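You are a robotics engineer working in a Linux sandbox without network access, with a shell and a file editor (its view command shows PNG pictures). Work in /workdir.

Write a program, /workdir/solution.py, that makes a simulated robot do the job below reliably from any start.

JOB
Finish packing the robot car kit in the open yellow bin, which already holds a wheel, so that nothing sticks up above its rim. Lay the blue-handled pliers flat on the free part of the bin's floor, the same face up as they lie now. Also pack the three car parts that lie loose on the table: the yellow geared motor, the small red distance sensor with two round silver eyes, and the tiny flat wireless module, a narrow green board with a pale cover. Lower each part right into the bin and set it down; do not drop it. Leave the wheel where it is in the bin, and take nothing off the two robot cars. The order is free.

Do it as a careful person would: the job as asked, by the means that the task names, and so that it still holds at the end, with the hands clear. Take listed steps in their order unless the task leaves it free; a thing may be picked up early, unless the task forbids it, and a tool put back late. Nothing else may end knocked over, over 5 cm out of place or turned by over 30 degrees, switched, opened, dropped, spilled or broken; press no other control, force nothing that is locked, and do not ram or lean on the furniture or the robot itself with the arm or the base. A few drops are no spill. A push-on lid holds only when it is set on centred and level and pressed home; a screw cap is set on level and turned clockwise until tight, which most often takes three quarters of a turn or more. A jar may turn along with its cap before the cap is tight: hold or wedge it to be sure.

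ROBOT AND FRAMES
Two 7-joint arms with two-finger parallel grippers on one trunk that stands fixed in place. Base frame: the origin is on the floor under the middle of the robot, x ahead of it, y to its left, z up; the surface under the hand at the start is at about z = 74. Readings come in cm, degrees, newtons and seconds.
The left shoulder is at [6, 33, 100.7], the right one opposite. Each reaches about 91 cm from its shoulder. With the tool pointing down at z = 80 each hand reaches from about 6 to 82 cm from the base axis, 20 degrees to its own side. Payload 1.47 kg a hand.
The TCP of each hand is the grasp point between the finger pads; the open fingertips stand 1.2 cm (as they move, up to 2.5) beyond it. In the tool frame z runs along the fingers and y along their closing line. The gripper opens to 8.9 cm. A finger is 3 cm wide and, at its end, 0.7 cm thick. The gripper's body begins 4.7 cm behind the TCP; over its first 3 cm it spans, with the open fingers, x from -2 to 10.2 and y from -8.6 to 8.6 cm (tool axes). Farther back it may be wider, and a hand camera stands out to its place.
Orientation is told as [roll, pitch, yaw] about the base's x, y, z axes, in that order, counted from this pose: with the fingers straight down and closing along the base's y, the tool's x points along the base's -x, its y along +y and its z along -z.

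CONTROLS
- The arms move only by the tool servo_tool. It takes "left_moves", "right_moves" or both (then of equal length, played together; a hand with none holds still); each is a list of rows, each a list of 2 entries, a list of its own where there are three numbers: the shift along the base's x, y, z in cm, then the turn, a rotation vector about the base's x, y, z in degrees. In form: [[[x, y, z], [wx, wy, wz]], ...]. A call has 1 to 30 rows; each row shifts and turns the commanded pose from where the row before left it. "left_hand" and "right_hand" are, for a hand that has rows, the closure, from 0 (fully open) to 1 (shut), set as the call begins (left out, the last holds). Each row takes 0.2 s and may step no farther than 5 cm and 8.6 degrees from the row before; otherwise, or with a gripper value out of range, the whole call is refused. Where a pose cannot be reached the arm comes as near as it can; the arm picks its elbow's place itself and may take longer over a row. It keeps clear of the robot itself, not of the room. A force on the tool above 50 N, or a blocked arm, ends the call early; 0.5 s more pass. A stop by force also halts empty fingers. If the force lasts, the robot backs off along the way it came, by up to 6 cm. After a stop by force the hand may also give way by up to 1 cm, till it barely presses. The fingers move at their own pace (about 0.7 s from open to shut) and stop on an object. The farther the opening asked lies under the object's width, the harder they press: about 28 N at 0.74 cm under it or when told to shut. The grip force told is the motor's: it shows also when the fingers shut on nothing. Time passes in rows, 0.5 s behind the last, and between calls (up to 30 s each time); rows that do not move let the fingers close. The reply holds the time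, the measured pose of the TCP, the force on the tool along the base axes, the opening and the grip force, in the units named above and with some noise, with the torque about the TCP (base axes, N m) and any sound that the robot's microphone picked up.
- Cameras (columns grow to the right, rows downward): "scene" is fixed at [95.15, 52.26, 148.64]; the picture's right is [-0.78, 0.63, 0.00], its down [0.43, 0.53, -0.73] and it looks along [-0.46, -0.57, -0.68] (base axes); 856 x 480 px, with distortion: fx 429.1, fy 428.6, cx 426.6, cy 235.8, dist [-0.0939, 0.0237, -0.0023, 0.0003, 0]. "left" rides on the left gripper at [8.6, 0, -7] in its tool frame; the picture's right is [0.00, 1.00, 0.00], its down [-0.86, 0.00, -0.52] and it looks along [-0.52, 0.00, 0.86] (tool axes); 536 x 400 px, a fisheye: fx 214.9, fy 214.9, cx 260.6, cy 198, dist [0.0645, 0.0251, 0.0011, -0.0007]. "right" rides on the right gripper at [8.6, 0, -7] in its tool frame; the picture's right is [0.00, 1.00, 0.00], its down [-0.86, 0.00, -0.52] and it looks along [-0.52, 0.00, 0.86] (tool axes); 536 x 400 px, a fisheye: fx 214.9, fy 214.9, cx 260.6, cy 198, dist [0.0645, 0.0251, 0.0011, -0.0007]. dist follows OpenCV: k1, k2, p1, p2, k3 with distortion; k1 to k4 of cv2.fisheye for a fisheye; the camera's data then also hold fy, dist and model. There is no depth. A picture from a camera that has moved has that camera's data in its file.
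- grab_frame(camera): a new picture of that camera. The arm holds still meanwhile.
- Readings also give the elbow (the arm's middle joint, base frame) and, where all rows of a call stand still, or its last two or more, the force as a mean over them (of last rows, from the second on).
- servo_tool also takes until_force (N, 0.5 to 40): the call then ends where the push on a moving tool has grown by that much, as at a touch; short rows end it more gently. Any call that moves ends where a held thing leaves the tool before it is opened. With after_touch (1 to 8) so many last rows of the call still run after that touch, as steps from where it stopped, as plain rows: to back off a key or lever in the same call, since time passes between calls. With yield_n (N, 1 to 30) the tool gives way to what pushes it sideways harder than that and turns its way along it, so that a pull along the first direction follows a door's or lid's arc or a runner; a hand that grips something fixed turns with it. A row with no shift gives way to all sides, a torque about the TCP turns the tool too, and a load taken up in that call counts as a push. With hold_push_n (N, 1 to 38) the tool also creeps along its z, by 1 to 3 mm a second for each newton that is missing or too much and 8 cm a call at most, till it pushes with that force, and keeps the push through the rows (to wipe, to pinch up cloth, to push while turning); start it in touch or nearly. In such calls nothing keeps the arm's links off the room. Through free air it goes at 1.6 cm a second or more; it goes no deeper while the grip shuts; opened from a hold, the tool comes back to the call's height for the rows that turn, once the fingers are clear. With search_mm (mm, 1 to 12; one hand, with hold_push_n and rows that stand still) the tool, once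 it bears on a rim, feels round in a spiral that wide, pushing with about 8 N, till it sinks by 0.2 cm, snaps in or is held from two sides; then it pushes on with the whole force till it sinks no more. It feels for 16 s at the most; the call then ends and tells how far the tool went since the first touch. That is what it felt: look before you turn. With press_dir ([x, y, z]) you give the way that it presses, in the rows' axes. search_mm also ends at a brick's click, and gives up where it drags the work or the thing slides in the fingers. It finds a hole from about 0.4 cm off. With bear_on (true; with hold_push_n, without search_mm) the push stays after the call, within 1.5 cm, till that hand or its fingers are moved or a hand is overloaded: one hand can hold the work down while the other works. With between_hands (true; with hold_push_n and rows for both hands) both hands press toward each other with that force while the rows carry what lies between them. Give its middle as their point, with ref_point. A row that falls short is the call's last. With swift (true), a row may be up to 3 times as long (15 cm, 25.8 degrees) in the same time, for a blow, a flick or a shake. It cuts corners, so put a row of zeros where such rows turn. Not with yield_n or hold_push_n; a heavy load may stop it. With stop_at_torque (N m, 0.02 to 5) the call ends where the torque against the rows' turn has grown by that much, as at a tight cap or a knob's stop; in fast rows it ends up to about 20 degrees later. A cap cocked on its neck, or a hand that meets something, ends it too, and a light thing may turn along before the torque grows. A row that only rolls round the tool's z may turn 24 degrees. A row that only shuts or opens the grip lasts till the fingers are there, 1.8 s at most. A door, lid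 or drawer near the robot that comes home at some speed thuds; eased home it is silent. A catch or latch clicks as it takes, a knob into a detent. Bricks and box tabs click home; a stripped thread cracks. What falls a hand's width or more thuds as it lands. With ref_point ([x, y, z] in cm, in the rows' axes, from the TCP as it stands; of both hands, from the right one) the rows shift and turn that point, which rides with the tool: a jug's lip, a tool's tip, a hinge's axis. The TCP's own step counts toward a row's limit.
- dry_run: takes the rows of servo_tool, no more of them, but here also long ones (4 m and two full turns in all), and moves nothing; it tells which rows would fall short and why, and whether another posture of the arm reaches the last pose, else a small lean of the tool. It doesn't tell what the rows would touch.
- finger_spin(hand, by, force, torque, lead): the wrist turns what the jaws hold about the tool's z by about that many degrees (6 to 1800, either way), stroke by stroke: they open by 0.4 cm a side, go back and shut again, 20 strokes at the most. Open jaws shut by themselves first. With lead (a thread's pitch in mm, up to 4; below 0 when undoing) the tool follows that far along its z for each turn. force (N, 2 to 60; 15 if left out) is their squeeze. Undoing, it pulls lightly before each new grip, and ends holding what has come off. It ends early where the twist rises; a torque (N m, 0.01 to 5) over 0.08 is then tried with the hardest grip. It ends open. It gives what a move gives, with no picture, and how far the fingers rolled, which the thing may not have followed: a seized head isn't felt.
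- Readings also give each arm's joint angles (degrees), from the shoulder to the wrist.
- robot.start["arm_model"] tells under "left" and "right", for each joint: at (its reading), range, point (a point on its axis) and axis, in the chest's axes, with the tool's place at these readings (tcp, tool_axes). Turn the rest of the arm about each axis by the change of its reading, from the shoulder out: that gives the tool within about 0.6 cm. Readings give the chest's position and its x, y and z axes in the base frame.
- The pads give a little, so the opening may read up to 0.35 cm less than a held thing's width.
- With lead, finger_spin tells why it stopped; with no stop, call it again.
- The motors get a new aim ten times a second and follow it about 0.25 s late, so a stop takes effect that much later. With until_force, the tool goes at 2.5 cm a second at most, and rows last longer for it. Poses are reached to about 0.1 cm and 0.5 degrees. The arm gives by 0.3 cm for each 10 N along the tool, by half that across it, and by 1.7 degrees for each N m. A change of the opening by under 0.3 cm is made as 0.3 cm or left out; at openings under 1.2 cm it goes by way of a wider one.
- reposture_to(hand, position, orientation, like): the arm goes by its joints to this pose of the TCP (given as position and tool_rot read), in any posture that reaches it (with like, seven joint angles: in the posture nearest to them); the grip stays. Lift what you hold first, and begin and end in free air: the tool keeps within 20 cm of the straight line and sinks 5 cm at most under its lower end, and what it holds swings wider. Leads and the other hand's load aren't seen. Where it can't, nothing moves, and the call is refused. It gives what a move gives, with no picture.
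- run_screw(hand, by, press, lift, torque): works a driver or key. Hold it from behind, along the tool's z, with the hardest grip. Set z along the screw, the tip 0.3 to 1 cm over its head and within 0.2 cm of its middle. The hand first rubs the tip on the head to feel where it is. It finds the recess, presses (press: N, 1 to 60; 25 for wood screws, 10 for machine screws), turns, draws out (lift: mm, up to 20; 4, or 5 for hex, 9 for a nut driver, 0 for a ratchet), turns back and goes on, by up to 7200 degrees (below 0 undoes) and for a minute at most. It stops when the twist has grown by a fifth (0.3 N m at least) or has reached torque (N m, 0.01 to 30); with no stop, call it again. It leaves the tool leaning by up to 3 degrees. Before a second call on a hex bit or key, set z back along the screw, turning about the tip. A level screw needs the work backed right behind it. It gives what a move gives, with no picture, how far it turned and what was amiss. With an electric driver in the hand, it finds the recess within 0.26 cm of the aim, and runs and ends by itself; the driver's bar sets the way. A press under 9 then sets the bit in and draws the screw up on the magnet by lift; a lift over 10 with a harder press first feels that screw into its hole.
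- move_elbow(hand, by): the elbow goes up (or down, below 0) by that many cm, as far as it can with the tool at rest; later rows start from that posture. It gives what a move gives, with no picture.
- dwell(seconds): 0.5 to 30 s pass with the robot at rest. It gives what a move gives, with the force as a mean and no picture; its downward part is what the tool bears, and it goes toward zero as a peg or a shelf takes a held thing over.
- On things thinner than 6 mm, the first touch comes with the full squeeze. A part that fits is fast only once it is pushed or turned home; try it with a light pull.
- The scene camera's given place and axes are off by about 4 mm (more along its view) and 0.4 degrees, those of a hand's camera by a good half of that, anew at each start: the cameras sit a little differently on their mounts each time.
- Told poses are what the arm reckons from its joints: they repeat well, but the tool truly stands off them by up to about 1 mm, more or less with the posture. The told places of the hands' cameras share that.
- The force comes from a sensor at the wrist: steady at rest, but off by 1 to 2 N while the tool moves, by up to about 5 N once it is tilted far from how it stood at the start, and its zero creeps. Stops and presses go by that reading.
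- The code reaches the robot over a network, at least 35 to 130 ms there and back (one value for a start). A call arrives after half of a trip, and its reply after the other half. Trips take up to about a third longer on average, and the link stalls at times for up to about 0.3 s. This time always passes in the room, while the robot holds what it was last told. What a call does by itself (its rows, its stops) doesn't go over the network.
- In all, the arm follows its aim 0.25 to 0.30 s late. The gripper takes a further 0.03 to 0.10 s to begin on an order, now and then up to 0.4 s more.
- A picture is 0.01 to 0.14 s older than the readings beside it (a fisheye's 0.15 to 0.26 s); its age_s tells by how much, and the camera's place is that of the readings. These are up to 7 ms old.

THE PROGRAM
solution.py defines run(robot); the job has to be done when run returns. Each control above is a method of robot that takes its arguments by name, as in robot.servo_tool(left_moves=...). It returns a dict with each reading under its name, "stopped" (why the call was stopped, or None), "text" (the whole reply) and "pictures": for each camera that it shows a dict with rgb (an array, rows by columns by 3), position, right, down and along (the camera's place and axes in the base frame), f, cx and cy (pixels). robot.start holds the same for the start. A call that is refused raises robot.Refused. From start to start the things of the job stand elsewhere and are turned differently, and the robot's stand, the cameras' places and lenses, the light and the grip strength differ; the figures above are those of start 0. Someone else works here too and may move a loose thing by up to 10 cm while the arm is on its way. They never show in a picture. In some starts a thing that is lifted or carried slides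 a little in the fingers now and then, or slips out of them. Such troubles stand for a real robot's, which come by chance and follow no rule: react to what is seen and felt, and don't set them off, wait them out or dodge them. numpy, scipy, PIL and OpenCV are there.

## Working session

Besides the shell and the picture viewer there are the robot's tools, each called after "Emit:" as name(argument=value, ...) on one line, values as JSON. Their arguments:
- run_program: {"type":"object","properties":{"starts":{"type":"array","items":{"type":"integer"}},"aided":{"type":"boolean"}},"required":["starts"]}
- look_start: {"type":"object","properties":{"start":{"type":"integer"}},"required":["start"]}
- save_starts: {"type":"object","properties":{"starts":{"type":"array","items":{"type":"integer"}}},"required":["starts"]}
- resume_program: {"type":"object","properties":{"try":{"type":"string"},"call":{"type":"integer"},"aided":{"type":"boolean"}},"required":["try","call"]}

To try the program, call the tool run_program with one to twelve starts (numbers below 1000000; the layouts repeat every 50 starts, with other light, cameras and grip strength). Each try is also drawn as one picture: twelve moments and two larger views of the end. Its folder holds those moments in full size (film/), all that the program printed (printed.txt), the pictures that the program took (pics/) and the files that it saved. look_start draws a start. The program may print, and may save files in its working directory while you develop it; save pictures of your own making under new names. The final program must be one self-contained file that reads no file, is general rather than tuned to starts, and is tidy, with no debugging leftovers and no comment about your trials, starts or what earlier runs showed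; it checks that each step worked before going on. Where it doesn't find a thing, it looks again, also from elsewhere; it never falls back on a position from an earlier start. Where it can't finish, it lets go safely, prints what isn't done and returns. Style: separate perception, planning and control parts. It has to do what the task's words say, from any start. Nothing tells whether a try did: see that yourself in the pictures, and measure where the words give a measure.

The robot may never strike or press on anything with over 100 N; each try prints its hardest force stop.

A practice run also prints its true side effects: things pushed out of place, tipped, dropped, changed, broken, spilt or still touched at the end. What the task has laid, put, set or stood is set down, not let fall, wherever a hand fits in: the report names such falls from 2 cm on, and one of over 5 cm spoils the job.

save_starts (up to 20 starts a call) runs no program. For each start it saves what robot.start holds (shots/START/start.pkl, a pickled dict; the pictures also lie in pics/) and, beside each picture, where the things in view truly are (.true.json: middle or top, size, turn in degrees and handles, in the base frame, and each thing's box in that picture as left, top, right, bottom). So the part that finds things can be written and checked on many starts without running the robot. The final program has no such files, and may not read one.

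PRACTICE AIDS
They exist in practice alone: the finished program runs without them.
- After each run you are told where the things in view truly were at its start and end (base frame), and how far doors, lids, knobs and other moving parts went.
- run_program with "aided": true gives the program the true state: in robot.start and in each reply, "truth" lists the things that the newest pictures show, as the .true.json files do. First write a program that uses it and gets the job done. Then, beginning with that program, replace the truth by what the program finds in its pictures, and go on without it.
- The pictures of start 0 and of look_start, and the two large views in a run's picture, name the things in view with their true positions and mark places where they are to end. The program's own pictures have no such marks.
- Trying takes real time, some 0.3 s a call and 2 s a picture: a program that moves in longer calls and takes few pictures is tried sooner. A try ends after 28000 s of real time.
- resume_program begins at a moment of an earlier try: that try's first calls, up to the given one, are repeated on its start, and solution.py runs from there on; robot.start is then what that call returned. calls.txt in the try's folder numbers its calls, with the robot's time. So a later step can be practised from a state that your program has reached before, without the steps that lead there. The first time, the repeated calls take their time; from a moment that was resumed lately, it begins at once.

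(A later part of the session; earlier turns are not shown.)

```bash
cd /workdir && cat src/g_plan.py
```

```text
# ======================================================================================================
# Planning
# ======================================================================================================

SAFE_Z = TABLE_Z + 26.0
STAND_OFF = 7.0
TIP_GAP = 0.1
LAST_DESCENT = 0.6
RELEASE_PLAY = 0.6
ARM_RADIUS = 6.0
REGRASP_COST = 2.0
LEVELS = (FLOOR_HEIGHT, 1.1, 2.2, 3.1)
CRADLE_ROLL = 22.0
NARROW_OPENING = 1.5
LEAST_ROOM = 0.25


def lowest(pose, points):
    return pose.apply(points)[:, 2].min()


def at_height(pose, points, height):
    """The pose raised or lowered so that the lowest of the points is at that height."""
    return pose.shifted(UP * (height - lowest(pose, points)))


def blend(start, end, spacing, extra_yaw=0.0):
    """Poses from start (left out) to end along a straight line, with the tool's angles changing evenly."""
    first = tool_angles(start.axes)
    change = wrap(tool_angles(end.axes) - first) + [extra_yaw, 0, 0]
    count = int(np.ceil(max(np.linalg.norm(end.position - start.position) / spacing, np.abs(change).sum() / 8.0, 1)))
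    return [Pose(start.position + share * (end.position - start.position), tool_axes(*(first + share * change)))
            for share in np.arange(1, count + 1) / count]


def through(poses, spacing=3.0):
    return [pose for start, end in zip(poses, poses[1:]) if not alike(start, end, 0.05, 0.3) for pose in blend(start, end, spacing)]


def clearance(obstacles, poses, points):
    return float(obstacles(np.array([pose.apply(points) for pose in poses])).min())


def reaches(kinematics, obstacles, pose):
    """Whether the arm gets to the pose with its forearm clear of everything."""
    joints = kinematics.solve(pose)
    if joints is None:
        return False
    links = polyline(kinematics.forward(joints)[1][3:], 4.0)
    return links[:, 2].min() > TABLE_Z + ARM_RADIUS + 1 and obstacles(links).min() > ARM_RADIUS


def way_up(kinematics, obstacles, pose, points, height):
    """A pose at that height which a straight, clear line from the given pose leads to, or None."""
    top = at_height(pose, points, max(height, lowest(pose, points)))
    home = bearing(kinematics.shoulder - pose.position)
    back = -pose.axes[:, 2] * (top.position[2] - pose.position[2]) / max(-pose.axes[2, 2], 0.3) * [1, 1, 0]
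    shifts = [0 * back, 0.5 * back, back] + [pull * heading(home + side) for pull in (2.5, 5, 10, 16, 24) for side in (0, 40, -40)]
    rooms = {}
    for share, enough in ((1.0, 1.5), (0.6, 0.7)):
        needed = np.clip(share * clearance(obstacles, [pose], points) - 0.3, 0.05, enough)
        for number, end in enumerate(map(top.shifted, shifts)):
            if number not in rooms:
                rooms[number] = clearance(obstacles, blend(pose, end, 1.5), points)
            if rooms[number] > needed:
                if reaches(kinematics, obstacles, end):
                    return end
                rooms[number] = -np.inf
    return None


def viewpoint(kinematics, mount, place, tilts, height=SAFE_Z):
    """A pose with the hand that high and its camera over the place, or as near to it as the arm reaches."""
    outward = bearing(place - kinematics.shoulder)
    for pull, tilt in itertools.product((0, 3, 6, 9, 12, -4, -8), tilts):
        axes = tool_axes(outward + 180, tilt)
        pose = at_height(Pose(place - pull * heading(outward) - axes @ mount.position, axes), hand_points(FULL_OPENING), height)
        if kinematics.solve(pose.shifted(heading(outward))) is not None and kinematics.solve(pose) is not None:
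            return pose
    return None


def low_viewpoint(kinematics, mount, obstacles, place):
    """A slanting pose as low over the place as there is room for, with a pose high above that leads to it; or None."""
    points = hand_points(NARROW_OPENING)
    for height in (4.0, 7.0, 11.0, 16.0):
        pose = viewpoint(kinematics, mount, place, (45,), TABLE_Z + height)
        if pose is not None and clearance(obstacles, [pose], points) > 2.0 and reaches(kinematics, obstacles, pose):
            entry = way_up(kinematics, obstacles, pose, points, SAFE_Z)
            if entry is not None:
                return entry, pose
    return None


@dataclass
class Load:
    """A thing in the fingers: its pose in the tool frame, and its own axis that pointed up as it lay."""
    kind: Kind
    site: Site
    held: Pose
    width: float
    up: np.ndarray

    @property
    def points(self):
        return np.vstack([hand_points(round(self.width, 1)), self.held.apply(self.kind.points(0.9))])

    def sighting(self, tool):
        return Sighting(self.kind, tool @ self.held, 0.0)

    def free_side_rise(self, tool):
        return np.degrees(np.arcsin((tool.axes @ self.held.axes @ self.site.free_side)[2]))

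    def cradled(self, tool, rise=CRADLE_ROLL):
        """The tool rolled so that gravity draws the pliers shut."""
        if self.site.free_side is None:
            return tool
        length = np.cross(tool.axes @ self.held.axes @ self.site.free_side, UP)
        roll = length / np.linalg.norm(length) * (rise - self.free_side_rise(tool))
        return Pose(tool.position, Rotation.from_rotvec(roll, degrees=True).as_matrix() @ tool.axes)


@dataclass
class Grasp:
    """A way to pinch a thing: at which site, from which side and how the tool is turned there."""
    kind: Kind
    site: Site
    flip: int
    skew: float
    tilt: float
    lean: float
    play: float

    @property
    def opening(self):
        skew, height = np.radians(abs(self.skew)), np.ptp(self.kind.points(20.0)[:, 2]) + 0.2
        pad_length = min(3.0, 2 * height / max(abs(np.sin(np.radians(2 * self.tilt))), 0.01))
        return min(self.site.width / np.cos(skew) + pad_length * np.tan(skew) + 2 * self.play, FULL_OPENING)

    def tool_pose(self, thing):
        """Fingertips just above the surface, with the low part of the pads about the site."""
        corners = thing.apply(self.kind.points(20.0))
        axes = tool_axes(bearing(thing.axes @ self.site.across) + 90 * self.flip + self.skew, self.tilt, self.lean)
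        tip = tip_reach(self.site.width)
        pad = lattice(steps(-1.5, 1.5, 0.25), [0], steps(tip - 3, tip, 0.1)) @ axes.T
        middle = pad[pad[:, 2] - pad[:, 2].min() < np.ptp(corners[:, 2]) - 0.2].mean(0)
        tips = lattice([-1.5, 1.5], np.array([-1, 1]) * (self.opening / 2 + 0.7), [tip])
        return at_height(Pose(thing.apply(self.site.point) - middle, axes), tips, corners[:, 2].min() + TIP_GAP)

    def load(self, thing):
        """How the thing sits in the fingers once the pads have squared it up."""
        local = self.tool_pose(thing).inverse() @ thing
        point, across = local.apply(self.site.point), local.axes @ self.site.across
        if self.kind is not PLIERS:
            axes = Rotation.align_vectors([[0, np.sign(across[1]), 0]], [across])[0].as_matrix() @ local.axes
            local = Pose(point - axes @ self.site.point, axes)
        up = np.eye(3)[np.argmax(np.abs(thing.axes[2]))]
        return Load(self.kind, self.site, local.shifted([0, -point[1], 0]), self.site.width, up * np.sign(thing.axes[2] @ up))

    def approach(self, thing):
        """The tool's poses along its fingers, from the stand-off down to where its last, vertical descent begins."""
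        low = self.tool_pose(thing).shifted(UP * LAST_DESCENT)
        return [low.shifted(-low.axes[:, 2] * back) for back in steps(STAND_OFF, 0.0, 1.2)]

    def same_way(self, other):
        return self.site is other.site and self.flip == other.flip and abs(self.tilt - other.tilt) < 15

    def awkwardness(self):
        return (self.site.cost + (self.tilt / 25) ** 2 * 0.5 + abs(self.skew) / 20 + abs(self.lean) / 30
                + 0.6 * (1.0 - self.play) * (self.kind is not PLIERS))


def grasp_choices(kind, thing):
    """All ways to pinch a thing. Pads that meet it much aslant would squeeze it out."""
    for site in kind.sites:
        slant = np.degrees(np.arcsin(np.clip((thing.axes @ site.across)[2], -1, 1)))
        lengthwise = site.width > 3
        skews = (0,) if kind is PLIERS else (0, -10, 10, -18, 18) if lengthwise else (0, -15, 15, -30, 30, -42, 42)
        tilts = (0, -10, 10, -20, 20, -30, 30, 40, 48, 55, 61)
        leans = (0,) if kind is MODULE or lengthwise else (0, -10, 10, -20, 20)
        plays = (0.55,) if kind is PLIERS else (1.0, 0.5)
        for flip, skew, tilt, lean, play in itertools.product((1, -1), skews, tilts, leans, plays):
            if abs(slant + flip * lean) < 28 and not (skew and lean):
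                yield Grasp(kind, site, flip, skew, tilt, lean, play)


def grasp_room(grasp, thing, obstacles):
    """The least clearance of the hand on its way down to the grasp."""
    pose = grasp.tool_pose(thing)
    if lowest(pose, BODY_POINTS) < TABLE_Z + 0.8:
        return -1.0
    return clearance(obstacles, grasp.approach(thing) + [pose], hand_points(round(grasp.opening, 1)))


def crowding(room):
    return 2.4 * max(0.0, 1.2 - room) ** 2 + 0.25 * max(0.0, 3.0 - room)


class FloorPlan:
    """Finds where in the bin, and with the hand turned how, a held thing can be set down from above."""
    CELL = 0.25
    LOW = np.array([-24.0, -28.0, 0.0])
    HIGH = np.array([24.0, 28.0, 14.0])

    def __init__(self, scene, kind, slack=0.0):
        self.kind, self.slack = kind, slack
        axes = [steps(low, high, self.CELL) for low, high in zip(self.LOW, self.HIGH)]
        places = lattice(axes[0], axes[1], [0]).reshape(len(axes[0]), -1, 3)
        fixed, packed = scene.prisms(places, kind)
        values = np.minimum(prism_distances(fixed, axes[2]), 1.6 * prism_distances(packed, axes[2]))
        self.values, self.strides = values.ravel(), np.array(values.strides) // values.itemsize
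        self.mirror = np.array([1.0 if scene.wheel[0] >= 0 else -1.0, 1.0])
        self.last = all(other is kind or other in scene.packed for other in KINDS)
        self.shuffle = np.random.default_rng(0).permutation
        self.hand_spots = {}
        self.spots = lattice(steps(-6, 6, 0.25), steps(-10, 9, 0.25), [0])

    def cells(self, points):
        return np.round((points - self.LOW) / self.CELL).astype(int)

    def narrow(self, points, spots, room):
        """Those of the spots where points about the TCP stay clear, and by how much."""
        cells = self.shuffle(self.cells(points[points[:, 2] < self.HIGH[2]]) @ self.strides)
        shifts = np.round(spots / self.CELL).astype(int) @ self.strides
        for group in np.split(cells, [12, 48, 160]):
            if len(group) and len(spots):
                room = np.minimum(room, self.values[shifts[:, None] + group].min(1))
                clear = room > 0.3 - 0.2 * self.slack
                spots, shifts, room = spots[clear], shifts[clear], room[clear]
        return spots, room

    def room_for_hand(self, opening, tilt, lean, level):
        """For each yaw that fits at all: its rotation, the spots and the clearance at each."""
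        key = (opening, tilt, lean, level)
        if key not in self.hand_spots:
            hand = hand_points(opening)
            points = at_height(Pose(np.zeros(3), tool_axes(0, tilt, lean)), hand, level).apply(hand)
            fits = [(rotation, *self.narrow(points @ rotation.T, self.spots, np.inf))
                    for rotation in map(turn, range(0, 360, 10))]
            self.hand_spots[key] = [fit for fit in fits if len(fit[1])]
        return self.hand_spots[key]

    def hindrance(self, points, spots):
        """For each spot, how much a thing with these points about it is in the way of those still to come."""
        if self.last:
            return 0.0
        points, spots = points[:, :2] * self.mirror, spots[:, :2] * self.mirror
        middle = (points.min(0) + points.max(0)) / 2
        if self.kind is PLIERS:
            return 0.7 * np.maximum(0, spots[:, 0] + points[points[:, 1] < middle[1], 0].max() - self.kind.slot[0])
        return np.abs(spots + middle - self.kind.slot) @ [0.3, 0.5]

    def options(self, load, level):
        """Tool poses at touch-down in the bin's frame with their costs, cheapest first."""
        thing, corners = load.held.apply(self.kind.points(0.9)), load.held.apply(self.kind.points(20.0))
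        opening = round(min(load.width + RELEASE_PLAY, FULL_OPENING), 1)
        points, up = np.vstack([thing, hand_points(opening)]), load.held.axes @ load.up
        underside = corners - np.outer(corners @ up - (corners @ up).min(), up)
        found = []
        for tilt, lean in itertools.product(range(-20, 41, 5), range(-25, 26, 5)):
            pose = at_height(Pose(np.zeros(3), tool_axes(0, tilt, lean)), points, level)
            fall = pose.apply(underside)[:, 2].max() - level
            if fall > 1.5 + 0.3 * self.slack or (pose.axes @ up)[2] < np.cos(np.radians(22 + 4 * self.slack)):
                continue
            if load.site.free_side and load.free_side_rise(pose) < 8.0 - 2.0 * self.slack:
                continue
            for rotation, spots, room in self.room_for_hand(opening, tilt, lean, level):
                turned = Pose(np.zeros(3), rotation) @ pose
                spots, room = self.narrow(turned.apply(thing), spots, room)
                if len(spots):
                    costs = (5.0 * np.maximum(0, 0.85 - room) ** 2 + 0.25 * np.maximum(0, 1.5 - room) + 0.4 * fall ** 2
                             + self.hindrance(turned.apply(corners), spots))
                    found.append((float(costs.min()), turned.shifted(spots[np.argmin(costs)])))
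        return sorted(found, key=lambda item: item[0])


def over_bin(pose, points):
    return at_height(pose, points, TABLE_Z + RIM_HEIGHT + 2.5)


def first_reachable(kinematics, obstacles, bin_pose, options, points):
    for cost, pose in options[:40]:
        if all(reaches(kinematics, obstacles, step) for step in (bin_pose @ pose, over_bin(bin_pose @ pose, points))):
            return cost, pose
    return np.inf, None


@dataclass
class Plan:
    """Which hand takes a thing and how; without a target in the bin it first brings it out into the open."""
    hand: str
    grasp: Grasp
    entry: Pose
    target: Pose
    level: float
    cost: float
    strain: float


def clear_grasps(grasps, thing, obstacles, shunned):
    """Those of the grasps that leave the hand room, with their costs, cheapest first."""
    queue = [(grasp.awkwardness() + 1.5 * sum(map(grasp.same_way, shunned)), number, False, grasp)
             for number, grasp in enumerate(grasps)]
    heapq.heapify(queue)
    while queue:
        cost, number, checked, grasp = heapq.heappop(queue)
        if checked:
            yield cost, grasp
        elif (room := grasp_room(grasp, thing, obstacles)) > LEAST_ROOM:
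            heapq.heappush(queue, (cost + crowding(room), number, True, grasp))


def way_in(kinematics, obstacles, grasp, thing):
    """The pose high above from which an arm comes down to a grasp, or None if it cannot get there and lift the thing."""
    tool, stand_off, load = grasp.tool_pose(thing), grasp.approach(thing)[0], grasp.load(thing)
    outward = heading(bearing(thing.position - kinematics.shoulder))
    if not all(reaches(kinematics, obstacles, pose) for pose in (tool.shifted(outward), stand_off)):
        return None
    if way_up(kinematics, obstacles, lift_off(obstacles, load, tool), load.points, SAFE_Z) is None:
        return None
    return way_up(kinematics, obstacles, stand_off, hand_points(round(grasp.opening, 1)), SAFE_Z)


def plain_set_down(floor, thing):
    """The level in the bin (its floor, if there is room) and the cost of setting down from a plain grasp."""
    grasps = [grasp for grasp in grasp_choices(floor.kind, thing)
              if grasp.awkwardness() < 0.1 and grasp.tilt >= 0]
    for level in LEVELS:
        costs = [cost for grasp in grasps for cost, _ in floor.options(grasp.load(thing), level)[:1]]
        if costs:
            return level, min(costs)
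    return FLOOR_HEIGHT, 5.0


def plan_pick(scene, sighting, arms, last_hand, shunned):
    """The cheapest clear and reachable grasp, counting what it leaves for setting the thing down."""
    kind, thing = sighting.kind, sighting.pose
    obstacles, floor = scene.obstacle_field(kind), FloorPlan(scene, kind)
    level, plain_cost = plain_set_down(floor, thing)
    best, options = None, {}
    for cost, grasp in clear_grasps(grasp_choices(kind, thing), thing, obstacles, shunned):
        if best is not None and (cost + plain_cost - 0.9 >= best.cost or len(options) >= 60):
            break
        key = (id(grasp.site), grasp.flip, grasp.tilt, grasp.lean)
        if key in options:
            continue
        load = grasp.load(thing)
        for hand, kinematics in arms.items():
            entry = way_in(kinematics, obstacles, grasp, thing)
            if entry is None:
                continue
            if key not in options:
                options[key] = floor.options(load, level)
            place_cost, target = first_reachable(kinematics, obstacles, scene.bin_pose, options[key], load.points)
            if place_cost > plain_cost + REGRASP_COST:
                place_cost, target = plain_cost + REGRASP_COST, None
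            stretch = np.linalg.norm((thing.position - kinematics.shoulder)[:2])
            total = cost + place_cost + 0.005 * stretch + 0.05 * (hand != last_hand)
            if best is None or total < best.cost:
                best = Plan(hand, grasp, entry, target, level, total, cost)
    return best


def plan_set_down(scene, kinematics, load, tool, level, shunned):
    """The best tool pose at touch-down in the bin's frame, rather one that turns the tool little, or None."""
    axes = (scene.bin_pose.inverse() @ tool).axes
    options = [(cost + angle_between(pose.axes, axes) / 200 + sum(alike(pose, other, 2.0, 40.0) for other in shunned), pose)
               for cost, pose in FloorPlan(scene, load.kind, 1.0).options(load, level)]
    options.sort(key=lambda item: item[0])
    return first_reachable(kinematics, scene.obstacle_field(), scene.bin_pose, options, load.points)[1]


def lift_off(obstacles, load, tool):
    """Where to lift a load first: straight up or, where there is more room that way, back along the fingers."""
    ends = [tool.shifted(5.0 * (1 - share) * UP - share * STAND_OFF * tool.axes[:, 2]) for share in (0.0, 0.5, 1.0)]
    return min(ends, key=lambda end: sum(np.maximum(0, 1.5 - obstacles(pose.apply(load.points))).sum() for pose in blend(tool, end, 1.0)))


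def crossings(load, start, end):
    """Ways between two poses at one height: direct, or turning the upright tool at the end or at the start."""
    def upright(place, pose):
        tool = load.cradled(Pose(place.position, tool_axes(tool_angles(pose.axes)[0])))
        return at_height(tool, load.points, lowest(place, load.points))

    legs = [(load.cradled(start), load.cradled(end)), (start, load.cradled(end)),
            (upright(end, start), upright(end, end)), (upright(start, start), upright(start, end))]
    for first, last in legs:
        short = wrap(tool_angles(last.axes)[0] - tool_angles(first.axes)[0])
        for extra_yaw in (0.0, -360.0 * np.sign(short)):
            yield through([start, first]) + blend(first, last, 3.0, extra_yaw) + through([last, end])


def plan_carry(scene, kinematics, load, tool, joints, goal):
    """Closely spaced poses on the lowest clear way to the goal, or None."""
    obstacles, points = scene.obstacle_field(), load.points
    least = max(lowest(goal, points), min(lowest(tool, points), SAFE_Z))
    for height in steps(least, max(least, SAFE_Z), 3.0):
        start, end = (way_up(kinematics, obstacles, pose, points, height) for pose in (tool, goal))
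        if start is None or end is None:
            continue
        for crossing in crossings(load, start, end):
            poses = through([tool, start]) + crossing + through([end, goal])
            if clearance(obstacles, crossing, points) > 1.5 and kinematics.tracks(joints, poses):
                return poses
    return None


def headroom(obstacles):
    """For each place on the table, how far it lies outside (or inside) the obstacles; a hand needs more room higher up."""
    room = np.minimum(obstacles.values[:, :, 12:].min(2) / 1.6, obstacles.values.min(2))
    room = room - ndimage.distance_transform_edt(room <= 0, obstacles.cell)
    return Field(obstacles.origin, obstacles.cell, room[..., None])


def open_place(scene, kinematics, load, tool):
    """A pose near by that sets the held thing down in the open, with the tool turned as it is."""
    obstacles, clutter, points = scene.obstacle_field(), scene.clutter, load.points
    tool = load.cradled(tool, 10.0)
    thing = (tool @ load.held).position
    margin = ndimage.distance_transform_edt(clutter.table) * clutter.CELL
    room = np.minimum(headroom(obstacles).values[..., 0], margin)[::3, ::3].ravel()
    places = lattice(clutter.axes[0][::3], clutter.axes[1][::3], [thing[2]])
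    stretch = np.linalg.norm((places - kinematics.shoulder)[:, :2], axis=1)
    costs = (np.maximum(0, 6.5 - room) ** 2 + 0.1 * np.linalg.norm(places - thing, axis=1)
             + 0.5 * np.maximum(0, stretch - 66) + 0.5 * np.maximum(0, 40 - stretch))
    for index in np.argsort(costs)[:300]:
        pose = at_height(tool.shifted(places[index] - thing), points, TABLE_Z)
        if room[index] > 3 and clearance(obstacles, [pose], points) > 1.5 and reaches(kinematics, obstacles, pose):
            return pose
    return None


@dataclass
class Stroke:
    """A sweep of the pliers' jaws that rakes a thing out from under the clutter's edge.

    The jaws go in along their length beside the thing, push it across, swinging like a wiper, and draw back.
    """
    thing: Sighting
    course: float
    side: int
    length: int
    swing: float
    run_up: float = 0.0
    run_out: float = 0.0

    JAW = np.array([5.2, 0.0, 0.0])
    GAP = 1.55
    PITCH = 8.0
    ROLL = 8.0

    def sweep(self):
        """Level frames on the table under the jaws while they go across, a centimetre apart."""
        pose, across = self.thing.pose, self.side * heading(self.course + 90)
        beside = (pose.apply(self.thing.kind.points(20.0)) @ across).max() - pose.position @ across + self.GAP
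        frames = [flat_pose(*(pose.position + beside * across)[:2], self.course)]
        for course in self.course - self.side * self.swing * np.linspace(0, 1, self.length + 1)[1:]:
            frames.append(Pose(frames[-1].position + heading(course - 90 * self.side), turn(course)))
        return frames

    def track(self):
        """The thing's poses while it is pushed along."""
        return [frame @ self.sweep[0].inverse() @ self.thing.pose for frame in self.sweep]

    def pliers_poses(self, roll=0.0):
        first, last = self.sweep[0], self.sweep[-1]
        aside = last.shifted(self.side * last.axes[:, 1])
        frames = ([first.shifted(-back * first.axes[:, 0]) for back in steps(self.run_up, 0, 1.0)[:-1]] + self.sweep
                  + [aside.shifted(-back * last.axes[:, 0]) for back in steps(0, self.run_out, 1.5)])
        axes = turn(0, self.PITCH, roll)
        offset = at_height(Pose(-axes @ self.JAW, axes), PLIERS.points(20.0), 0.0)
        return [frame @ offset for frame in frames]

    def tool_poses(self, load):
        return [pose @ load.held.inverse() for pose in self.pliers_poses(self.ROLL * load.site.free_side[1])]


def way_out(obstacles, pliers):
    """How far the pliers have to draw back along their length until their front half is free to rise, or None."""
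    points, along = PLIERS.points(1.0), heading(bearing(pliers.axes[:, 0]))
    raised = np.vstack([pliers.apply(points[points[:, 0] > -3]) + UP * height for height in steps(0, 6, 1.5)])
    return next((back for back in range(6, 20) if obstacles(raised - back * along).min() > 1.5), None)


def intrusion(obstacles, poses, points):
    """About how much room that may be taken (in cubic cm) the points go through."""
    swept = np.vstack([pose.apply(points) for pose in poses])
    return len(np.unique(np.round(swept[obstacles(swept) < LEAST_ROOM] / 0.5), axis=0)) / 8


def rated_strokes(scene, sighting):
    """Strokes with their costs, cheapest first: they keep out of the clutter and leave the thing in the open."""
    obstacles = scene.obstacle_field(sighting.kind, PLIERS)
    room, points = headroom(obstacles), PLIERS.points()
    rated = []
    shapes = [(length, swing) for length in (6, 9, 12, 15) for swing in (0, 20, 40, 60) if swing <= 5 * length]
    for course, side, shape in itertools.product(range(-90, 91, 10), (1, -1), shapes):
        stroke = Stroke(sighting, course, side, *shape)
        rooms = room(np.array([pose.position for pose in stroke.track]))
        if rooms[-1] < max(rooms[0], 0) + 1.0:
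            continue
        pliers = stroke.pliers_poses()
        stroke.run_up, stroke.run_out = way_out(obstacles, pliers[0]), way_out(obstacles, pliers[-1])
        if stroke.run_up is None or stroke.run_out is None:
            continue
        pliers = stroke.pliers_poses()
        if clearance(obstacles, pliers[::2], points[points[:, 0] < -3]) > LEAST_ROOM:
            cost = (0.1 * intrusion(obstacles, pliers, points) + 0.2 * intrusion(obstacles, stroke.track, sighting.kind.points())
                    + 1.5 * (rooms[0] - rooms.min()) + 0.2 * max(0.0, 6.0 - rooms[-1]) ** 2
                    + 0.1 * stroke.length + 0.01 * stroke.swing + 0.15 * stroke.track[-1].position[0])
            rated.append((cost, stroke))
    return sorted(rated, key=lambda item: item[0])


def plan_rake(scene, sighting, arms, shunned):
    """A pick of the pliers far back on a handle and a stroke to make with them; two Nones if there is none."""
    pliers = scene.loose[PLIERS].pose
    around_pliers, obstacles = scene.obstacle_field(PLIERS), scene.obstacle_field(sighting.kind, PLIERS)
    grasps = [grasp for grasp in grasp_choices(PLIERS, pliers) if grasp.site.point[0] < -3 and not grasp.lean]
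    picks = [Plan(hand, grasp, entry, None, FLOOR_HEIGHT, cost, cost)
             for cost, grasp in clear_grasps(grasps, pliers, around_pliers, shunned) for hand, kinematics in arms.items()
             if (entry := way_in(kinematics, around_pliers, grasp, pliers)) is not None]
    best, least = (None, None), np.inf
    for (stroke_cost, stroke), pick in itertools.product(rated_strokes(scene, sighting), picks):
        if stroke_cost + pick.cost >= least:
            continue
        load, kinematics = pick.grasp.load(pliers), arms[pick.hand]
        tools = stroke.tool_poses(load)
        room = clearance(obstacles, tools, hand_points(round(load.width, 1)))
        cost = stroke_cost + pick.cost + 2 * crowding(room)
        if (room > 0.7 and cost < least and all(reaches(kinematics, obstacles, tool) for tool in tools[::4])
                and kinematics.tracks(kinematics.solve(tools[0]), tools)
                and all(way_up(kinematics, obstacles, tool.shifted(UP * 2), load.points, SAFE_Z) for tool in (tools[0], tools[-1]))):
            best, least = (pick, stroke), cost
    return best
```

```bash
cd /workdir && cat src/a_head.py src/b_geometry.py src/bb_things.py; cat dev/hooks.py
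```

```text
"""Pack the pliers, the geared motor, the distance sensor and the wireless module into the yellow bin.

Parts: geometry (hand, arm, things, bin), perception (hand cameras only), planning (grasps, set-downs,
viewpoints) and control (moves and the job itself). Lengths are in cm, angles in degrees, forces in N.
"""
import functools
import heapq
import itertools
from dataclasses import dataclass, field, replace

import cv2
import numpy as np
from scipy import ndimage
from scipy.optimize import minimize
from scipy.spatial.transform import Rotation

# ======================================================================================================
# Geometry
# ======================================================================================================

TABLE_Z = 74.0
FULL_OPENING = 8.9
FINGERS_DOWN = np.diag([-1.0, 1.0, -1.0])
UP = np.array([0.0, 0.0, 1.0])


def turn(yaw=0.0, pitch=0.0, roll=0.0):
    return Rotation.from_euler("ZYX", [yaw, pitch, roll], degrees=True).as_matrix()


def tool_axes(yaw, tilt=0.0, lean=0.0):
    """Tool axes as columns. Tilt raises the camera's side, lean turns about the fingers' width."""
    return turn(yaw, tilt, lean) @ FINGERS_DOWN


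def tool_angles(axes):
    """Yaw, tilt and lean of the tool."""
    return Rotation.from_matrix(axes @ FINGERS_DOWN).as_euler("ZYX", degrees=True)


def wrap(angle):
    return (angle + 180.0) % 360.0 - 180.0


def bearing(vector):
    return float(np.degrees(np.arctan2(vector[1], vector[0])))


def heading(angle):
    return turn(angle)[:, 0]


def steps(low, high, spacing):
    return np.linspace(low, high, int(np.ceil(abs(high - low) / spacing - 1e-6)) + 1)


def lattice(*axes):
    return np.stack(np.meshgrid(*axes, indexing="ij"), -1).reshape(-1, len(axes)).astype(float)


def segment(a, b, spacing):
    a, b = np.asarray(a, float), np.asarray(b, float)
    return np.linspace(a, b, len(steps(0, np.linalg.norm(b - a), spacing)))


def polyline(corners, spacing):
    return np.vstack([segment(a, b, spacing) for a, b in zip(corners[:-1], corners[1:])])


def box_surface(x, y, z, spacing):
    points = lattice(*(steps(*span, spacing) for span in (x, y, z)))
    low, high = points.min(0), points.max(0)
    return points[(np.isclose(points, low) | np.isclose(points, high)).any(1)]


@dataclass
class Pose:
    """A place and axes (as columns) in the frame of whatever holds it."""
    position: np.ndarray
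    axes: np.ndarray

    def apply(self, points):
        return np.asarray(points, float) @ self.axes.T + self.position

    def inverse(self):
        return Pose(-self.position @ self.axes, self.axes.T)

    def shifted(self, shift):
        return Pose(self.position + np.asarray(shift, float), self.axes)

    def __matmul__(self, other):
        return Pose(self.apply(other.position), self.axes @ other.axes)


def angle_between(first, second):
    return np.degrees(np.arccos(np.clip(((first * second).sum() - 1) / 2, -1, 1)))


def alike(a, b, distance=0.8, angle=25.0):
    return np.linalg.norm(a.position - b.position) < distance and angle_between(a.axes, b.axes) < angle


def flat_pose(x, y, yaw, z=TABLE_Z):
    return Pose(np.array([x, y, z], float), turn(yaw))


def tip_reach(opening):
    """How far the fingertips stand beyond the TCP; the linkage pushes them out as they close."""
    return np.sqrt(5.5 ** 2 - (opening / 2 - 0.9) ** 2) - 3.0


def finger_parts(opening):
    """Point sets of the tips, shanks and links of both fingers, in the tool frame."""
    tip, inner = tip_reach(opening), opening / 2
    knuckle = np.array([0.0, 5.3 + 0.42 * opening, -3.6 - 0.25 * opening])
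    link = polyline([[0, inner + 0.2, tip - 4], [0, inner + 1.5, tip - 3.3], knuckle,
                     [0, 5.0, knuckle[2] - 2.3]], 0.7)
    parts = [box_surface((-1.5, 1.5), (inner, inner + 0.7), (tip - 1.0, tip), 0.75),
             box_surface((-1.5, 1.5), (inner, inner + 1.0), (tip - 4.0, tip - 1.0), 1.0),
             np.vstack([link + [side, 0, 0] for side in (-0.6, 0.6)])]
    return parts + [part * [1, -1, 1] for part in parts]


def body_points():
    """Surface points of the gripper's body, its camera and the wrist flange, in the tool frame."""
    parts = [box_surface((-5.7, -3.3), (-1.6, 1.6), (-11.6, -8.0), 1.2),
             lattice(steps(-2, 3, 1.7), steps(-4, 4, 1.6), [-4.6]),
             segment([3.6, 0, -11.3], [8, 0, -8.4], 0.6)]
    for z in steps(-4.6, -15.1, 1.0):
        share = (-4.6 - z) / 10.5
        back, front = -2 - 1.7 * share, 3 + 0.7 * share
        half, cut = 5.25 - 0.55 * share ** 2, 0.8 + 1.7 * share
        side = polyline([[back, 0, z], [back, half - cut, z], [back + cut, half, z], [front - cut, half, z],
                         [front, half - cut, z], [front, 0, z]], 1.3)
        parts += [side, side * [1, -1, 1]]
    for y in (-1.3, 0.0, 1.3):
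        parts.append(polyline([[7.4, y, -7.5], [9.6, y, -6.3], [10.9, y, -8.3], [8.9, y, -9.5], [7.4, y, -7.5]], 1.0))
    circle = np.array([heading(angle) for angle in range(0, 360, 20)])
    parts += [circle * 4.6 + [0, 0, z] for z in steps(-16.5, -28.5, 1.5)]
    return np.unique(np.vstack(parts).round(2), axis=0)


BODY_POINTS = body_points()


@functools.lru_cache(maxsize=None)
def hand_points(opening):
    return np.vstack(finger_parts(opening) + [BODY_POINTS])


class Kinematics:
    """One arm's chain, built from the robot's own model."""

    def __init__(self, start, hand):
        model = start["arm_model"][hand]
        chest = Pose(np.array(start["chest position"]), np.array(start["chest axes"]).T)
        self.at = np.radians(model["at"])
        self.low, self.high = np.radians(model["range"]).T + [[0.06], [-0.06]]
        self.high[3] = min(self.high[3], np.radians(170))
        self.points = chest.apply(model["point"])
        self.axes = np.array(model["axis"]) @ chest.axes.T
        self.axes /= np.linalg.norm(self.axes, axis=1, keepdims=True)
        self.tool = chest @ Pose(np.array(model["tcp"]),
                                 Rotation.from_matrix(np.array(model["tool_axes"]).T).as_matrix())
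        self.shoulder = self.points[0]

    def forward(self, joints):
        """The tool's pose, and a point on and the direction of each joint's axis."""
        rotation, shift = np.eye(3), np.zeros(3)
        points, axes = np.zeros((7, 3)), np.zeros((7, 3))
        for i, step in enumerate(Rotation.from_rotvec(self.axes * (joints - self.at)[:, None]).as_matrix()):
            points[i], axes[i] = rotation @ self.points[i] + shift, rotation @ self.axes[i]
            rotation = rotation @ step
            shift = points[i] - rotation @ self.points[i]
        return Pose(shift, rotation) @ self.tool, points, axes

    def tracks(self, joints, poses):
        """Whether the arm can go through the poses without a jump of its joints or a straight wrist."""
        for pose in poses:
            last, joints = joints, self.solve(pose, joints)
            if joints is None or np.abs(joints - last).max() > 0.7 or joints[5] < 0.1:
                return False
        return True

    def elbow_up(self, pose):
        """Rough joint angles for a pose, with the elbow up."""
        azimuth = bearing(pose.position - 28 * pose.axes[:, 2] - self.shoulder)
        joints = np.array([np.radians(azimuth) * self.axes[0, 2], 0.3, 0.0, 1.6, 0.0, 1.2, 0.0])
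        tool, _, axes = self.forward(joints)
        joints[6] = np.radians(wrap(tool_angles(pose.axes)[0] - tool_angles(tool.axes)[0])) * np.sign(axes[6, 2])
        return joints

    def solve(self, pose, near=None):
        """Joint angles (radians) for the pose, elbow up or near the given ones; None where it is out of reach."""
        joints = self.elbow_up(pose) if near is None else near
        for _ in range(40):
            joints = np.clip(joints, self.low, self.high)
            tool, points, axes = self.forward(joints)
            error = np.r_[pose.position - tool.position,
                          20 * Rotation.from_matrix(pose.axes @ tool.axes.T).as_rotvec()]
            if np.linalg.norm(error) < 0.05:
                return joints
            jacobian = np.vstack([np.cross(axes, tool.position - points).T, 20 * axes.T])
            jacobian[:, 2] = 0.0
            step = np.linalg.solve(jacobian.T @ jacobian + 0.5 * np.eye(7), jacobian.T @ error)
            joints = joints + step * min(1.0, 0.4 / np.abs(step).max())
        return None


@dataclass
class Block:
    colour: str
    pose: Pose
    half: np.ndarray

    def distance(self, points):
        """Signed distance of points from the block."""
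        beyond = np.abs(self.pose.inverse().apply(points)) - self.half
        return np.linalg.norm(np.maximum(beyond, 0), axis=-1) + np.minimum(beyond.max(-1), 0)


def block(colour, x, y, z):
    spans = np.array([x, y, z], float)
    return Block(colour, Pose(spans.mean(1), np.eye(3)), np.ptp(spans, axis=1) / 2)


def bar(colour, a, b, width, height):
    """A block lying along the level line from a to b."""
    a, b = np.array(a, float), np.array(b, float)
    return Block(colour, Pose(np.r_[(a + b) / 2, 0.0], turn(bearing(b - a))),
                 np.array([np.linalg.norm(b - a), width, height]) / 2)


@dataclass
class Site:
    """A place to pinch a thing, in its own frame: the line to close along and the width met there.

    On one handle of the pliers, `free_side` points to the other handle. That side has to ride higher,
    or the hinge swings open.
    """
    point: tuple
    across: tuple
    width: float
    cost: float = 0.0
    free_side: tuple = None


@dataclass
class Mark:
    """A patch of colour that gives a thing away: where its middle may lie on the thing, and the range of its area."""
    colour: str
    points: list
    area: tuple


@dataclass(eq=False)
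class Kind:
    """A thing to pack: coloured blocks about its middle, with x along its length.

    A match that scores `sure` or more is beyond doubt. The slot is the place in the bin that leaves room for
    the others, with x counted toward the wheel's side; for the pliers it is how far their front half may reach that way.
    """
    name: str
    blocks: list
    mark: Mark
    rolls: tuple
    sites: list
    grain: float
    sure: float
    slot: tuple

    @functools.lru_cache(maxsize=None)
    def points(self, spacing=0.6):
        return np.vstack([part.pose.apply(box_surface(*np.c_[-part.half, part.half], spacing)) for part in self.blocks])

    def distance(self, points):
        return np.min([part.distance(points) for part in self.blocks], axis=0)

    def resting(self, x, y, yaw, roll, floor=TABLE_Z):
        """Its pose when it lies on a level surface, rolled about its length."""
        axes = turn(yaw, 0, roll)
        return Pose(np.array([x, y, floor - (self.points(20.0) @ axes[2]).min()]), axes)


PLIERS = Kind(
    "pliers",
    [part for side in (1, -1) for part in (
        bar("blue", (-8.5, 2.0 * side), (-2.6, 2.0 * side), 1.25, 1.3),
        bar("blue", (-2.6, 2.0 * side), (1.5, 1.4 * side), 1.3, 1.3),
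        bar("metal", (1.5, 1.35 * side), (3.8, 0.5 * side), 0.8, 0.9))]
    + [block("metal", (3.5, 6.2), (-1.15, 1.15), (-0.8, 0.5)), block("metal", (6.2, 8.6), (-0.65, 0.65), (-0.4, 0.4))],
    Mark("blue", [(-3.5, 1.9, 0), (-3.5, -1.9, 0), (-3.5, 0, 0)], (4.0, 45.0)), (0,),
    [Site((along, 1.92 * side, 0), (0.1 * side, 1, 0), 1.44, cost, (0, -side, 0))
     for side in (1, -1) for along, cost in ((-2.0, 0.0), (-3.2, 0.4))], 0.25, 0.77, (-1.0, 0.0))
MOTOR = Kind(
    "geared motor",
    [block("yellow", (-0.4, 3.15), (-0.92, 0.92), (-1.1, 1.1)), block("yellow", (-1.55, -0.4), (-0.9, 0.9), (-0.9, 0.9)),
     block("metal", (-2.6, -1.55), (-0.75, 0.75), (-0.9, 0.9)), block("dark", (-3.1, -2.6), (-0.75, 0.75), (-0.85, 0.85))],
    Mark("yellow", [(0.8, 0, 0)], (4.0, 22.0)), (0,),
    [Site((along, 0, 0), (0, 1, 0), 1.83, cost) for along, cost in ((0.5, 0.0), (1.8, 0.5), (-0.6, 0.6))]
    + [Site((0, 0, 0), (1, 0, 0), 6.35, 1.5)], 0.15, 0.61, (3.3, -0.3))
SENSOR = Kind(
    "distance sensor",
    [block("red", (-2.25, 2.25), (0.45, 0.65), (-1.05, 1.05))]
    + [block("metal", (middle - 0.72, middle + 0.72), (-0.8, 0.45), (-0.7, 0.7)) for middle in (-1.0, 1.0)],
    Mark("red", [(0, 0.55, 0)], (0.3, 14.0)), (17, 90, -90),
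    [Site((0, 0, 0), (0, 1, 0), 1.6), Site((0, 0, 0), (0, 0, 1), 2.1), Site((0, 0.2, 0), (1, 0, 0), 4.5, 0.5)], 0.12, 0.74, (3.8, -4.2))
MODULE = Kind(
    "wireless module",
    [block("dark", (-1.9, -0.8), (-0.78, 0.78), (-0.25, 0.0)), block("white", (-0.8, 1.1), (-0.8, 0.8), (-0.25, 0.2)),
     block("green", (1.1, 1.87), (-0.78, 0.78), (-0.25, -0.05))],
    Mark("green", [(1.5, 0, 0)], (0.2, 3.5)), (0,),
    [Site((along, 0, 0), (0, 1, 0), 1.6, cost) for along, cost in ((0.0, 0.0), (-1.15, 0.6), (1.15, 0.6))]
    + [Site((0, 0, 0), (1, 0, 0), 3.8, 0.8)], 0.12, 0.59, (3.8, -8.2))
KINDS = (MODULE, PLIERS, MOTOR, SENSOR)

# The bin, in a frame on the table under its middle; its low front faces -y.
RIM_HEIGHT = 12.3
FLOOR_HEIGHT = 0.4
BIN_FACES = {"side": (1, 0, 0, 7.8), "back": (0, 1, 0, 12.2), "front": (0, -1, 0, 12.2), "top": (0, 0, 1, 0), "foot": (0, 0, -1, 0)}
HALF_OUTLINE = [
    ((7.47, -11.74, 12.3), (7.47, 11.65, 12.3), "side", "top"), ((0, 11.65, 12.3), (7.47, 11.65, 12.3), "back", "top"),
    ((7.11, -11.01, 0), (7.11, 11.14, 0), "side", "foot"), ((0, 11.14, 0), (7.11, 11.14, 0), "back", "foot"),
    ((0, -11.01, 0), (7.11, -11.01, 0), "front", "foot"), ((7.11, 11.14, 0), (7.47, 11.65, 12.3), "side", "back"),
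    ((7.11, -11.01, 0), (7.47, -11.74, 12.3), "side", "front"), ((0, -11.75, 6.36), (6.5, -11.75, 6.36), "front", "top"),
    ((6.5, -11.75, 6.36), (6.5, -11.74, 12.3), "front", "top")]
BIN_EDGES = np.array([np.multiply(edge[:2], [side, 1, 1]) for side in (1, -1) for edge in HALF_OUTLINE])
BIN_EDGE_FACES = np.array([[np.multiply(BIN_FACES[face], [side, 1, 1, 1]) for face in edge[2:]]
                           for side in (1, -1) for edge in HALF_OUTLINE])
BIN_WALLS = [block("yellow", *spans) for spans in (
    ((6.85, 7.5), (-11.7, 11.7), (-1, 12.5)), ((-7.5, -6.85), (-11.7, 11.7), (-1, 12.5)),
    ((-7, 7), (11.0, 11.7), (-1, 12.5)), ((-7, 7), (9.3, 11.1), (9.5, 11.3)), ((-7, 7), (-11.7, -10.9), (-1, 6.8)),
    ((6.3, 7.2), (-11.7, -11.0), (-1, 12.5)), ((-7.2, -6.3), (-11.7, -11.0), (-1, 12.5)))]
WHEEL_RADIUS = 3.3
WHEEL_HEIGHT = 2.9



# ---------------- DEV HOOKS ----------------
import builtins as _bi, pickle as _pk, time as _tm
np.set_printoptions(precision=2, suppress=True, linewidth=170)
_T = {}
_N = [0]
_L = [None, 0]
_t0 = _tm.process_time()
def _log(*a):
    with open('log.txt', 'a') as f: _bi.print('[%3.0f|%d]' % (_L[0].readings['t'], _L[1]), *a, file=f)
def print(*a): _log('!!', *a)
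_call = Link.call
def _lcall(self, control, **k):
    _L[0] = self; _L[1] += 1
    r = _call(self, control, **k)
    if r and 'as much as was asked' not in r: _log('STOP', control, r[:160])
    return r
Link.call = _lcall
def _true(kind):
    t = _T.get(kind.name)
    if t is None: return None
    x, y = t['centre'][:2]
    if kind.name == 'pliers':
        p = np.array([x, y, 0]) + 0.78 * heading(t['yaw'] + 90); x, y = p[:2]
    return Pose(np.array([x, y, t['centre'][2]]), turn(t['yaw'] + {MOTOR: 90, SENSOR: 3, MODULE: -14}.get(kind, 0)))
def _cmp(kind, pose):
    t = _true(kind)
    return '' if t is None else 'err %s %.0f tilt %s/%.0f' % (pose.position - t.position, wrap(bearing(pose.axes[:, 0]) - bearing(t.axes[:, 0])), _T[kind.name]['tilt'], np.degrees(np.arccos(np.clip(pose.axes[2, 2], -1, 1))))
def _picture(self):
    self.call("dwell", seconds=0.5)
    r = self.link.robot.grab_frame(camera=self.name); _L[1] += 1
    if r.get('truth'): _T.clear()
    for t in r.get('truth') or []:
        if 'centre' in t: _T[t['name']] = t
    p = r['pictures'][self.name]
    ld = self.load and dict(kind=self.load.kind.name, held=(self.load.held.position, self.load.held.axes), site=self.load.site.point)
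    sc = _SC[0] and dict(bin=(_SC[0].bin_pose.position, _SC[0].bin_pose.axes), packed={k.name: (v.position, v.axes) for k, v in _SC[0].packed.items()})
    _pk.dump(dict(p, hand=self.name, tool=(self.pose.position, self.pose.axes), w=self.opening, truth=r.get('truth'), stage=_STAGE[-1], load=ld, scene=sc), open('v%03d.pkl' % _N[0], 'wb')); _N[0] += 1
    if self.load: _log('  held #%d w %.2f' % (_N[0] - 1, self.opening), _cmp(self.load.kind, self.pose @ self.load.held))
    return p, self.pose, self.opening
Arm.picture = _picture
_STAGE = ['']
_SC = [None]
def _wrap(cls, name, after=None):
    if not hasattr(cls, name): return
    f = getattr(cls, name)
    def g(self, *a, **k):
        _STAGE.append(name)
        try: r = f(self, *a, **k)
        finally: _STAGE.pop()
        if after:
            m = after(self, r, *a, **k)
            if m is not None: _log(name, m)
        return r
    setattr(cls, name, g)
def _plan(self, p, *a):
    if p is None: return None
    g = p.grasp
    return '%s %s site %s flip %d skew %d tilt %d lean %d play %.1f strain %.2f cost %.2f lvl %.1f -> %s%s' % (g.kind.name[:6], p.hand, np.array(g.site.point[:2] + (g.site.width,)), g.flip, g.skew, g.tilt, g.lean, g.play, p.strain, p.cost, p.level, 'FETCH' if p.target is None else '%s %s' % (p.target.position[:2], tool_angles(p.target.axes)), '')
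def _binerr(self):
    _SC[0] = self.scene
    b = self.scene.bin_pose; t = _T.get('parts bin')
    return '%s %.1f %s' % (b.position[:2], bearing(b.axes[:, 0]), '' if t is None else 'true %s %s' % (t['centre'][:2], t['yaw']))
def _loose(s, k): return '%.2f %s' % (s.scene.loose[k].score, s.scene.loose[k].pose.position[:2]) if k in s.scene.loose else '-'
def _packed(s, k): return _cmp(k, s.scene.bin_pose @ s.scene.packed[k]) + ' at %s' % s.scene.packed[k].position if k in s.scene.packed else 'not packed'
_wrap(Scout, 'survey', lambda s, r: _binerr(s) + ' wheel %s ' % s.scene.wheel + ' | '.join(k.name[:4] + ' ' + _loose(s, k) for k in KINDS))
_wrap(Packer, 'plan', _plan)
_locate = Scout.locate
def _loc(s, k):
    n = _N[0]; _STAGE.append('search')
    try: _locate(s, k)
    finally:
        _STAGE.pop()
        if _N[0] > n: _log('search #%d-%d' % (n, _N[0] - 1), _loose(s, k))
Scout.locate = _loc
_wrap(Scout, 'measure_load', lambda s, r, arm: _cmp(arm.load.kind, arm.pose @ arm.load.held))
_wrap(Packer, 'close_in', lambda s, r, arm, p: '#%d %.2f %s' % (_N[0] - 1, s.scene.loose[p.grasp.kind].score, _cmp(p.grasp.kind, r)))
def _pinch(s, r, arm, g, thing):
    ob = s.scene.obstacle_field(); c = clearance(ob, [arm.pose], arm.points)
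    if c < 0.6: _log('!! tight lift %.2f intr %.1f' % (c, intrusion(ob, through([g.tool_pose(thing), arm.pose], 0.5), arm.points)))
    return 'w %.2f held %s' % (arm.opening, arm.load.held.position)
_wrap(Packer, 'pinch', _pinch)
_wu = way_up
def way_up(k, ob, pose, points, h):
    r = _wu(k, ob, pose, points, h)
    if r is None and _STAGE[-1] not in ('plan', '', 'search'): _log('!! no way up in', _STAGE[-1], '%.2f' % clearance(ob, [pose], points))
    return r
_wrap(Packer, 'carry', lambda s, r, arm, *a: 'w %.2f q %s elbow z %.0f' % (arm.opening, arm.reading('joint angles').round(), arm.reading('elbow')[2]))
_wrap(Scout, 'measure_bin', lambda s, r, *a: _binerr(s))
_wrap(Packer, 'lower', lambda s, r, arm, pose, *a, **k: '%s early %.2f at %s %s F %s w %.2f' % (r, _Z[0] - pose.position[2], (s.scene.bin_pose.inverse() @ pose).position, tool_angles(pose.axes).round(), arm.reading('force'), arm.opening))
_wrap(Packer, 'stow')
_wrap(Scout, 'confirm', lambda s, r, k: '#%d %s %s bin %s' % (_N[0] - 1, s.scene.done(k), _packed(s, k), _binerr(s)))
_wrap(Packer, 'put_on_table', lambda *a: '')
_wrap(Packer, 'let_go', lambda *a: '')

import gzip as _gz
_init = Setback.__init__
def _sinit(self, *a):
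    _init(self, *a)
    if _SC[0] is not None:
        s = _SC[0]; P = lambda p: (p.position, p.axes)
        arms = _TEAM[0].arms
        d = dict(bin=P(s.bin_pose), wheel=s.wheel, solid=np.packbits(s.clutter.solid), table=s.clutter.table, loose={k.name: P(v.pose) for k, v in s.loose.items()},
                 packed={k.name: P(v) for k, v in s.packed.items()}, readings={k: v for k, v in _L[0].readings.items() if k != 'pictures'},
                 start={k: v for k, v in _L[0].robot.start.items() if k != 'pictures'},
                 loads={n: (a.load.kind.name, a.load.kind.sites.index(a.load.site), P(a.load.held), a.load.width, a.load.up) for n, a in arms.items() if a.load})
        _pk.dump(d, _gz.open('scene%03d.gz' % _L[1], 'wb'))
    _log('  setback', str(self)[:60], 'in', _STAGE[-1])
Setback.__init__ = _sinit
_TEAM = [None]
_wrap(Team, '__init__', lambda s, *a: _TEAM.__setitem__(0, s))

_Z = [0]
_servo = Arm.servo
def _sv(self, rows, **o):
    r = _servo(self, rows, **o)
    if 'until_force' in o: _Z[0] = self.pose.position[2]
    return r
Arm.servo = _sv

def _scene(robot):
    _L[1] += 1
    return robot.grab_frame(camera='scene')['pictures']['scene']
def _proj(p, pts):
    loc = (np.array(pts, float) - p['position']) @ np.array([p['right'], p['down'], p['along']]).T
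    K = np.array([[p['f'], 0, p['cx']], [0, p['fy'], p['cy']], [0, 0, 1]])
    return cv2.projectPoints(loc, np.zeros(3), np.zeros(3), K, np.array(p['dist'], float))[0][:, 0]
class _Watch:
    def __init__(s, robot, bx):
        s.robot = robot; p = _scene(robot); s.g = cv2.cvtColor(p['rgb'], cv2.COLOR_RGB2GRAY); s.C = []
        for xs in ((46, 54), (56, 64)):
            m = np.zeros_like(s.g); cv2.fillConvexPoly(m, cv2.convexHull(_proj(p, lattice(xs, [3, 10], [79, 81]) + [*bx, 0]).astype(np.int32)), 1)
            s.C.append(cv2.goodFeaturesToTrack(s.g, 60, 0.02, 3, mask=m))
        s.k = np.linalg.norm(np.array([bx[0] + 52, bx[1] + 6, 80]) - p['position']) / p['f']
    def __call__(s):
        g = cv2.cvtColor(_scene(s.robot)['rgb'], cv2.COLOR_RGB2GRAY); out = []
        for c in s.C:
            n, ok, _ = cv2.calcOpticalFlowPyrLK(s.g, g, c, None, winSize=(11, 11), maxLevel=2)
            out.append(np.linalg.norm(np.median((n - c)[:, 0], 0)) * s.k)
        return '%.1f/%.1f' % tuple(out)
_W = [None]
_rake = Packer.rake
def _wrake(self, arm, stroke):
    s = stroke
    if not _W[0]: _W[0] = _Watch(arm.link.robot, self.scene.bin_pose.position[:2])
    _log('!! RAKE tilt %.0f course %d side %d len %d swing %d to %s' % (tool_angles(s.tool_poses(arm.load)[0].axes)[1], s.course, s.side, s.length, s.swing, s.track[-1].position[:2].round(1)))
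    try: return _rake(self, arm, s)
    finally:
        _log('!! car moved', _W[0]()); arm.picture()
Packer.rake = _wrake
```

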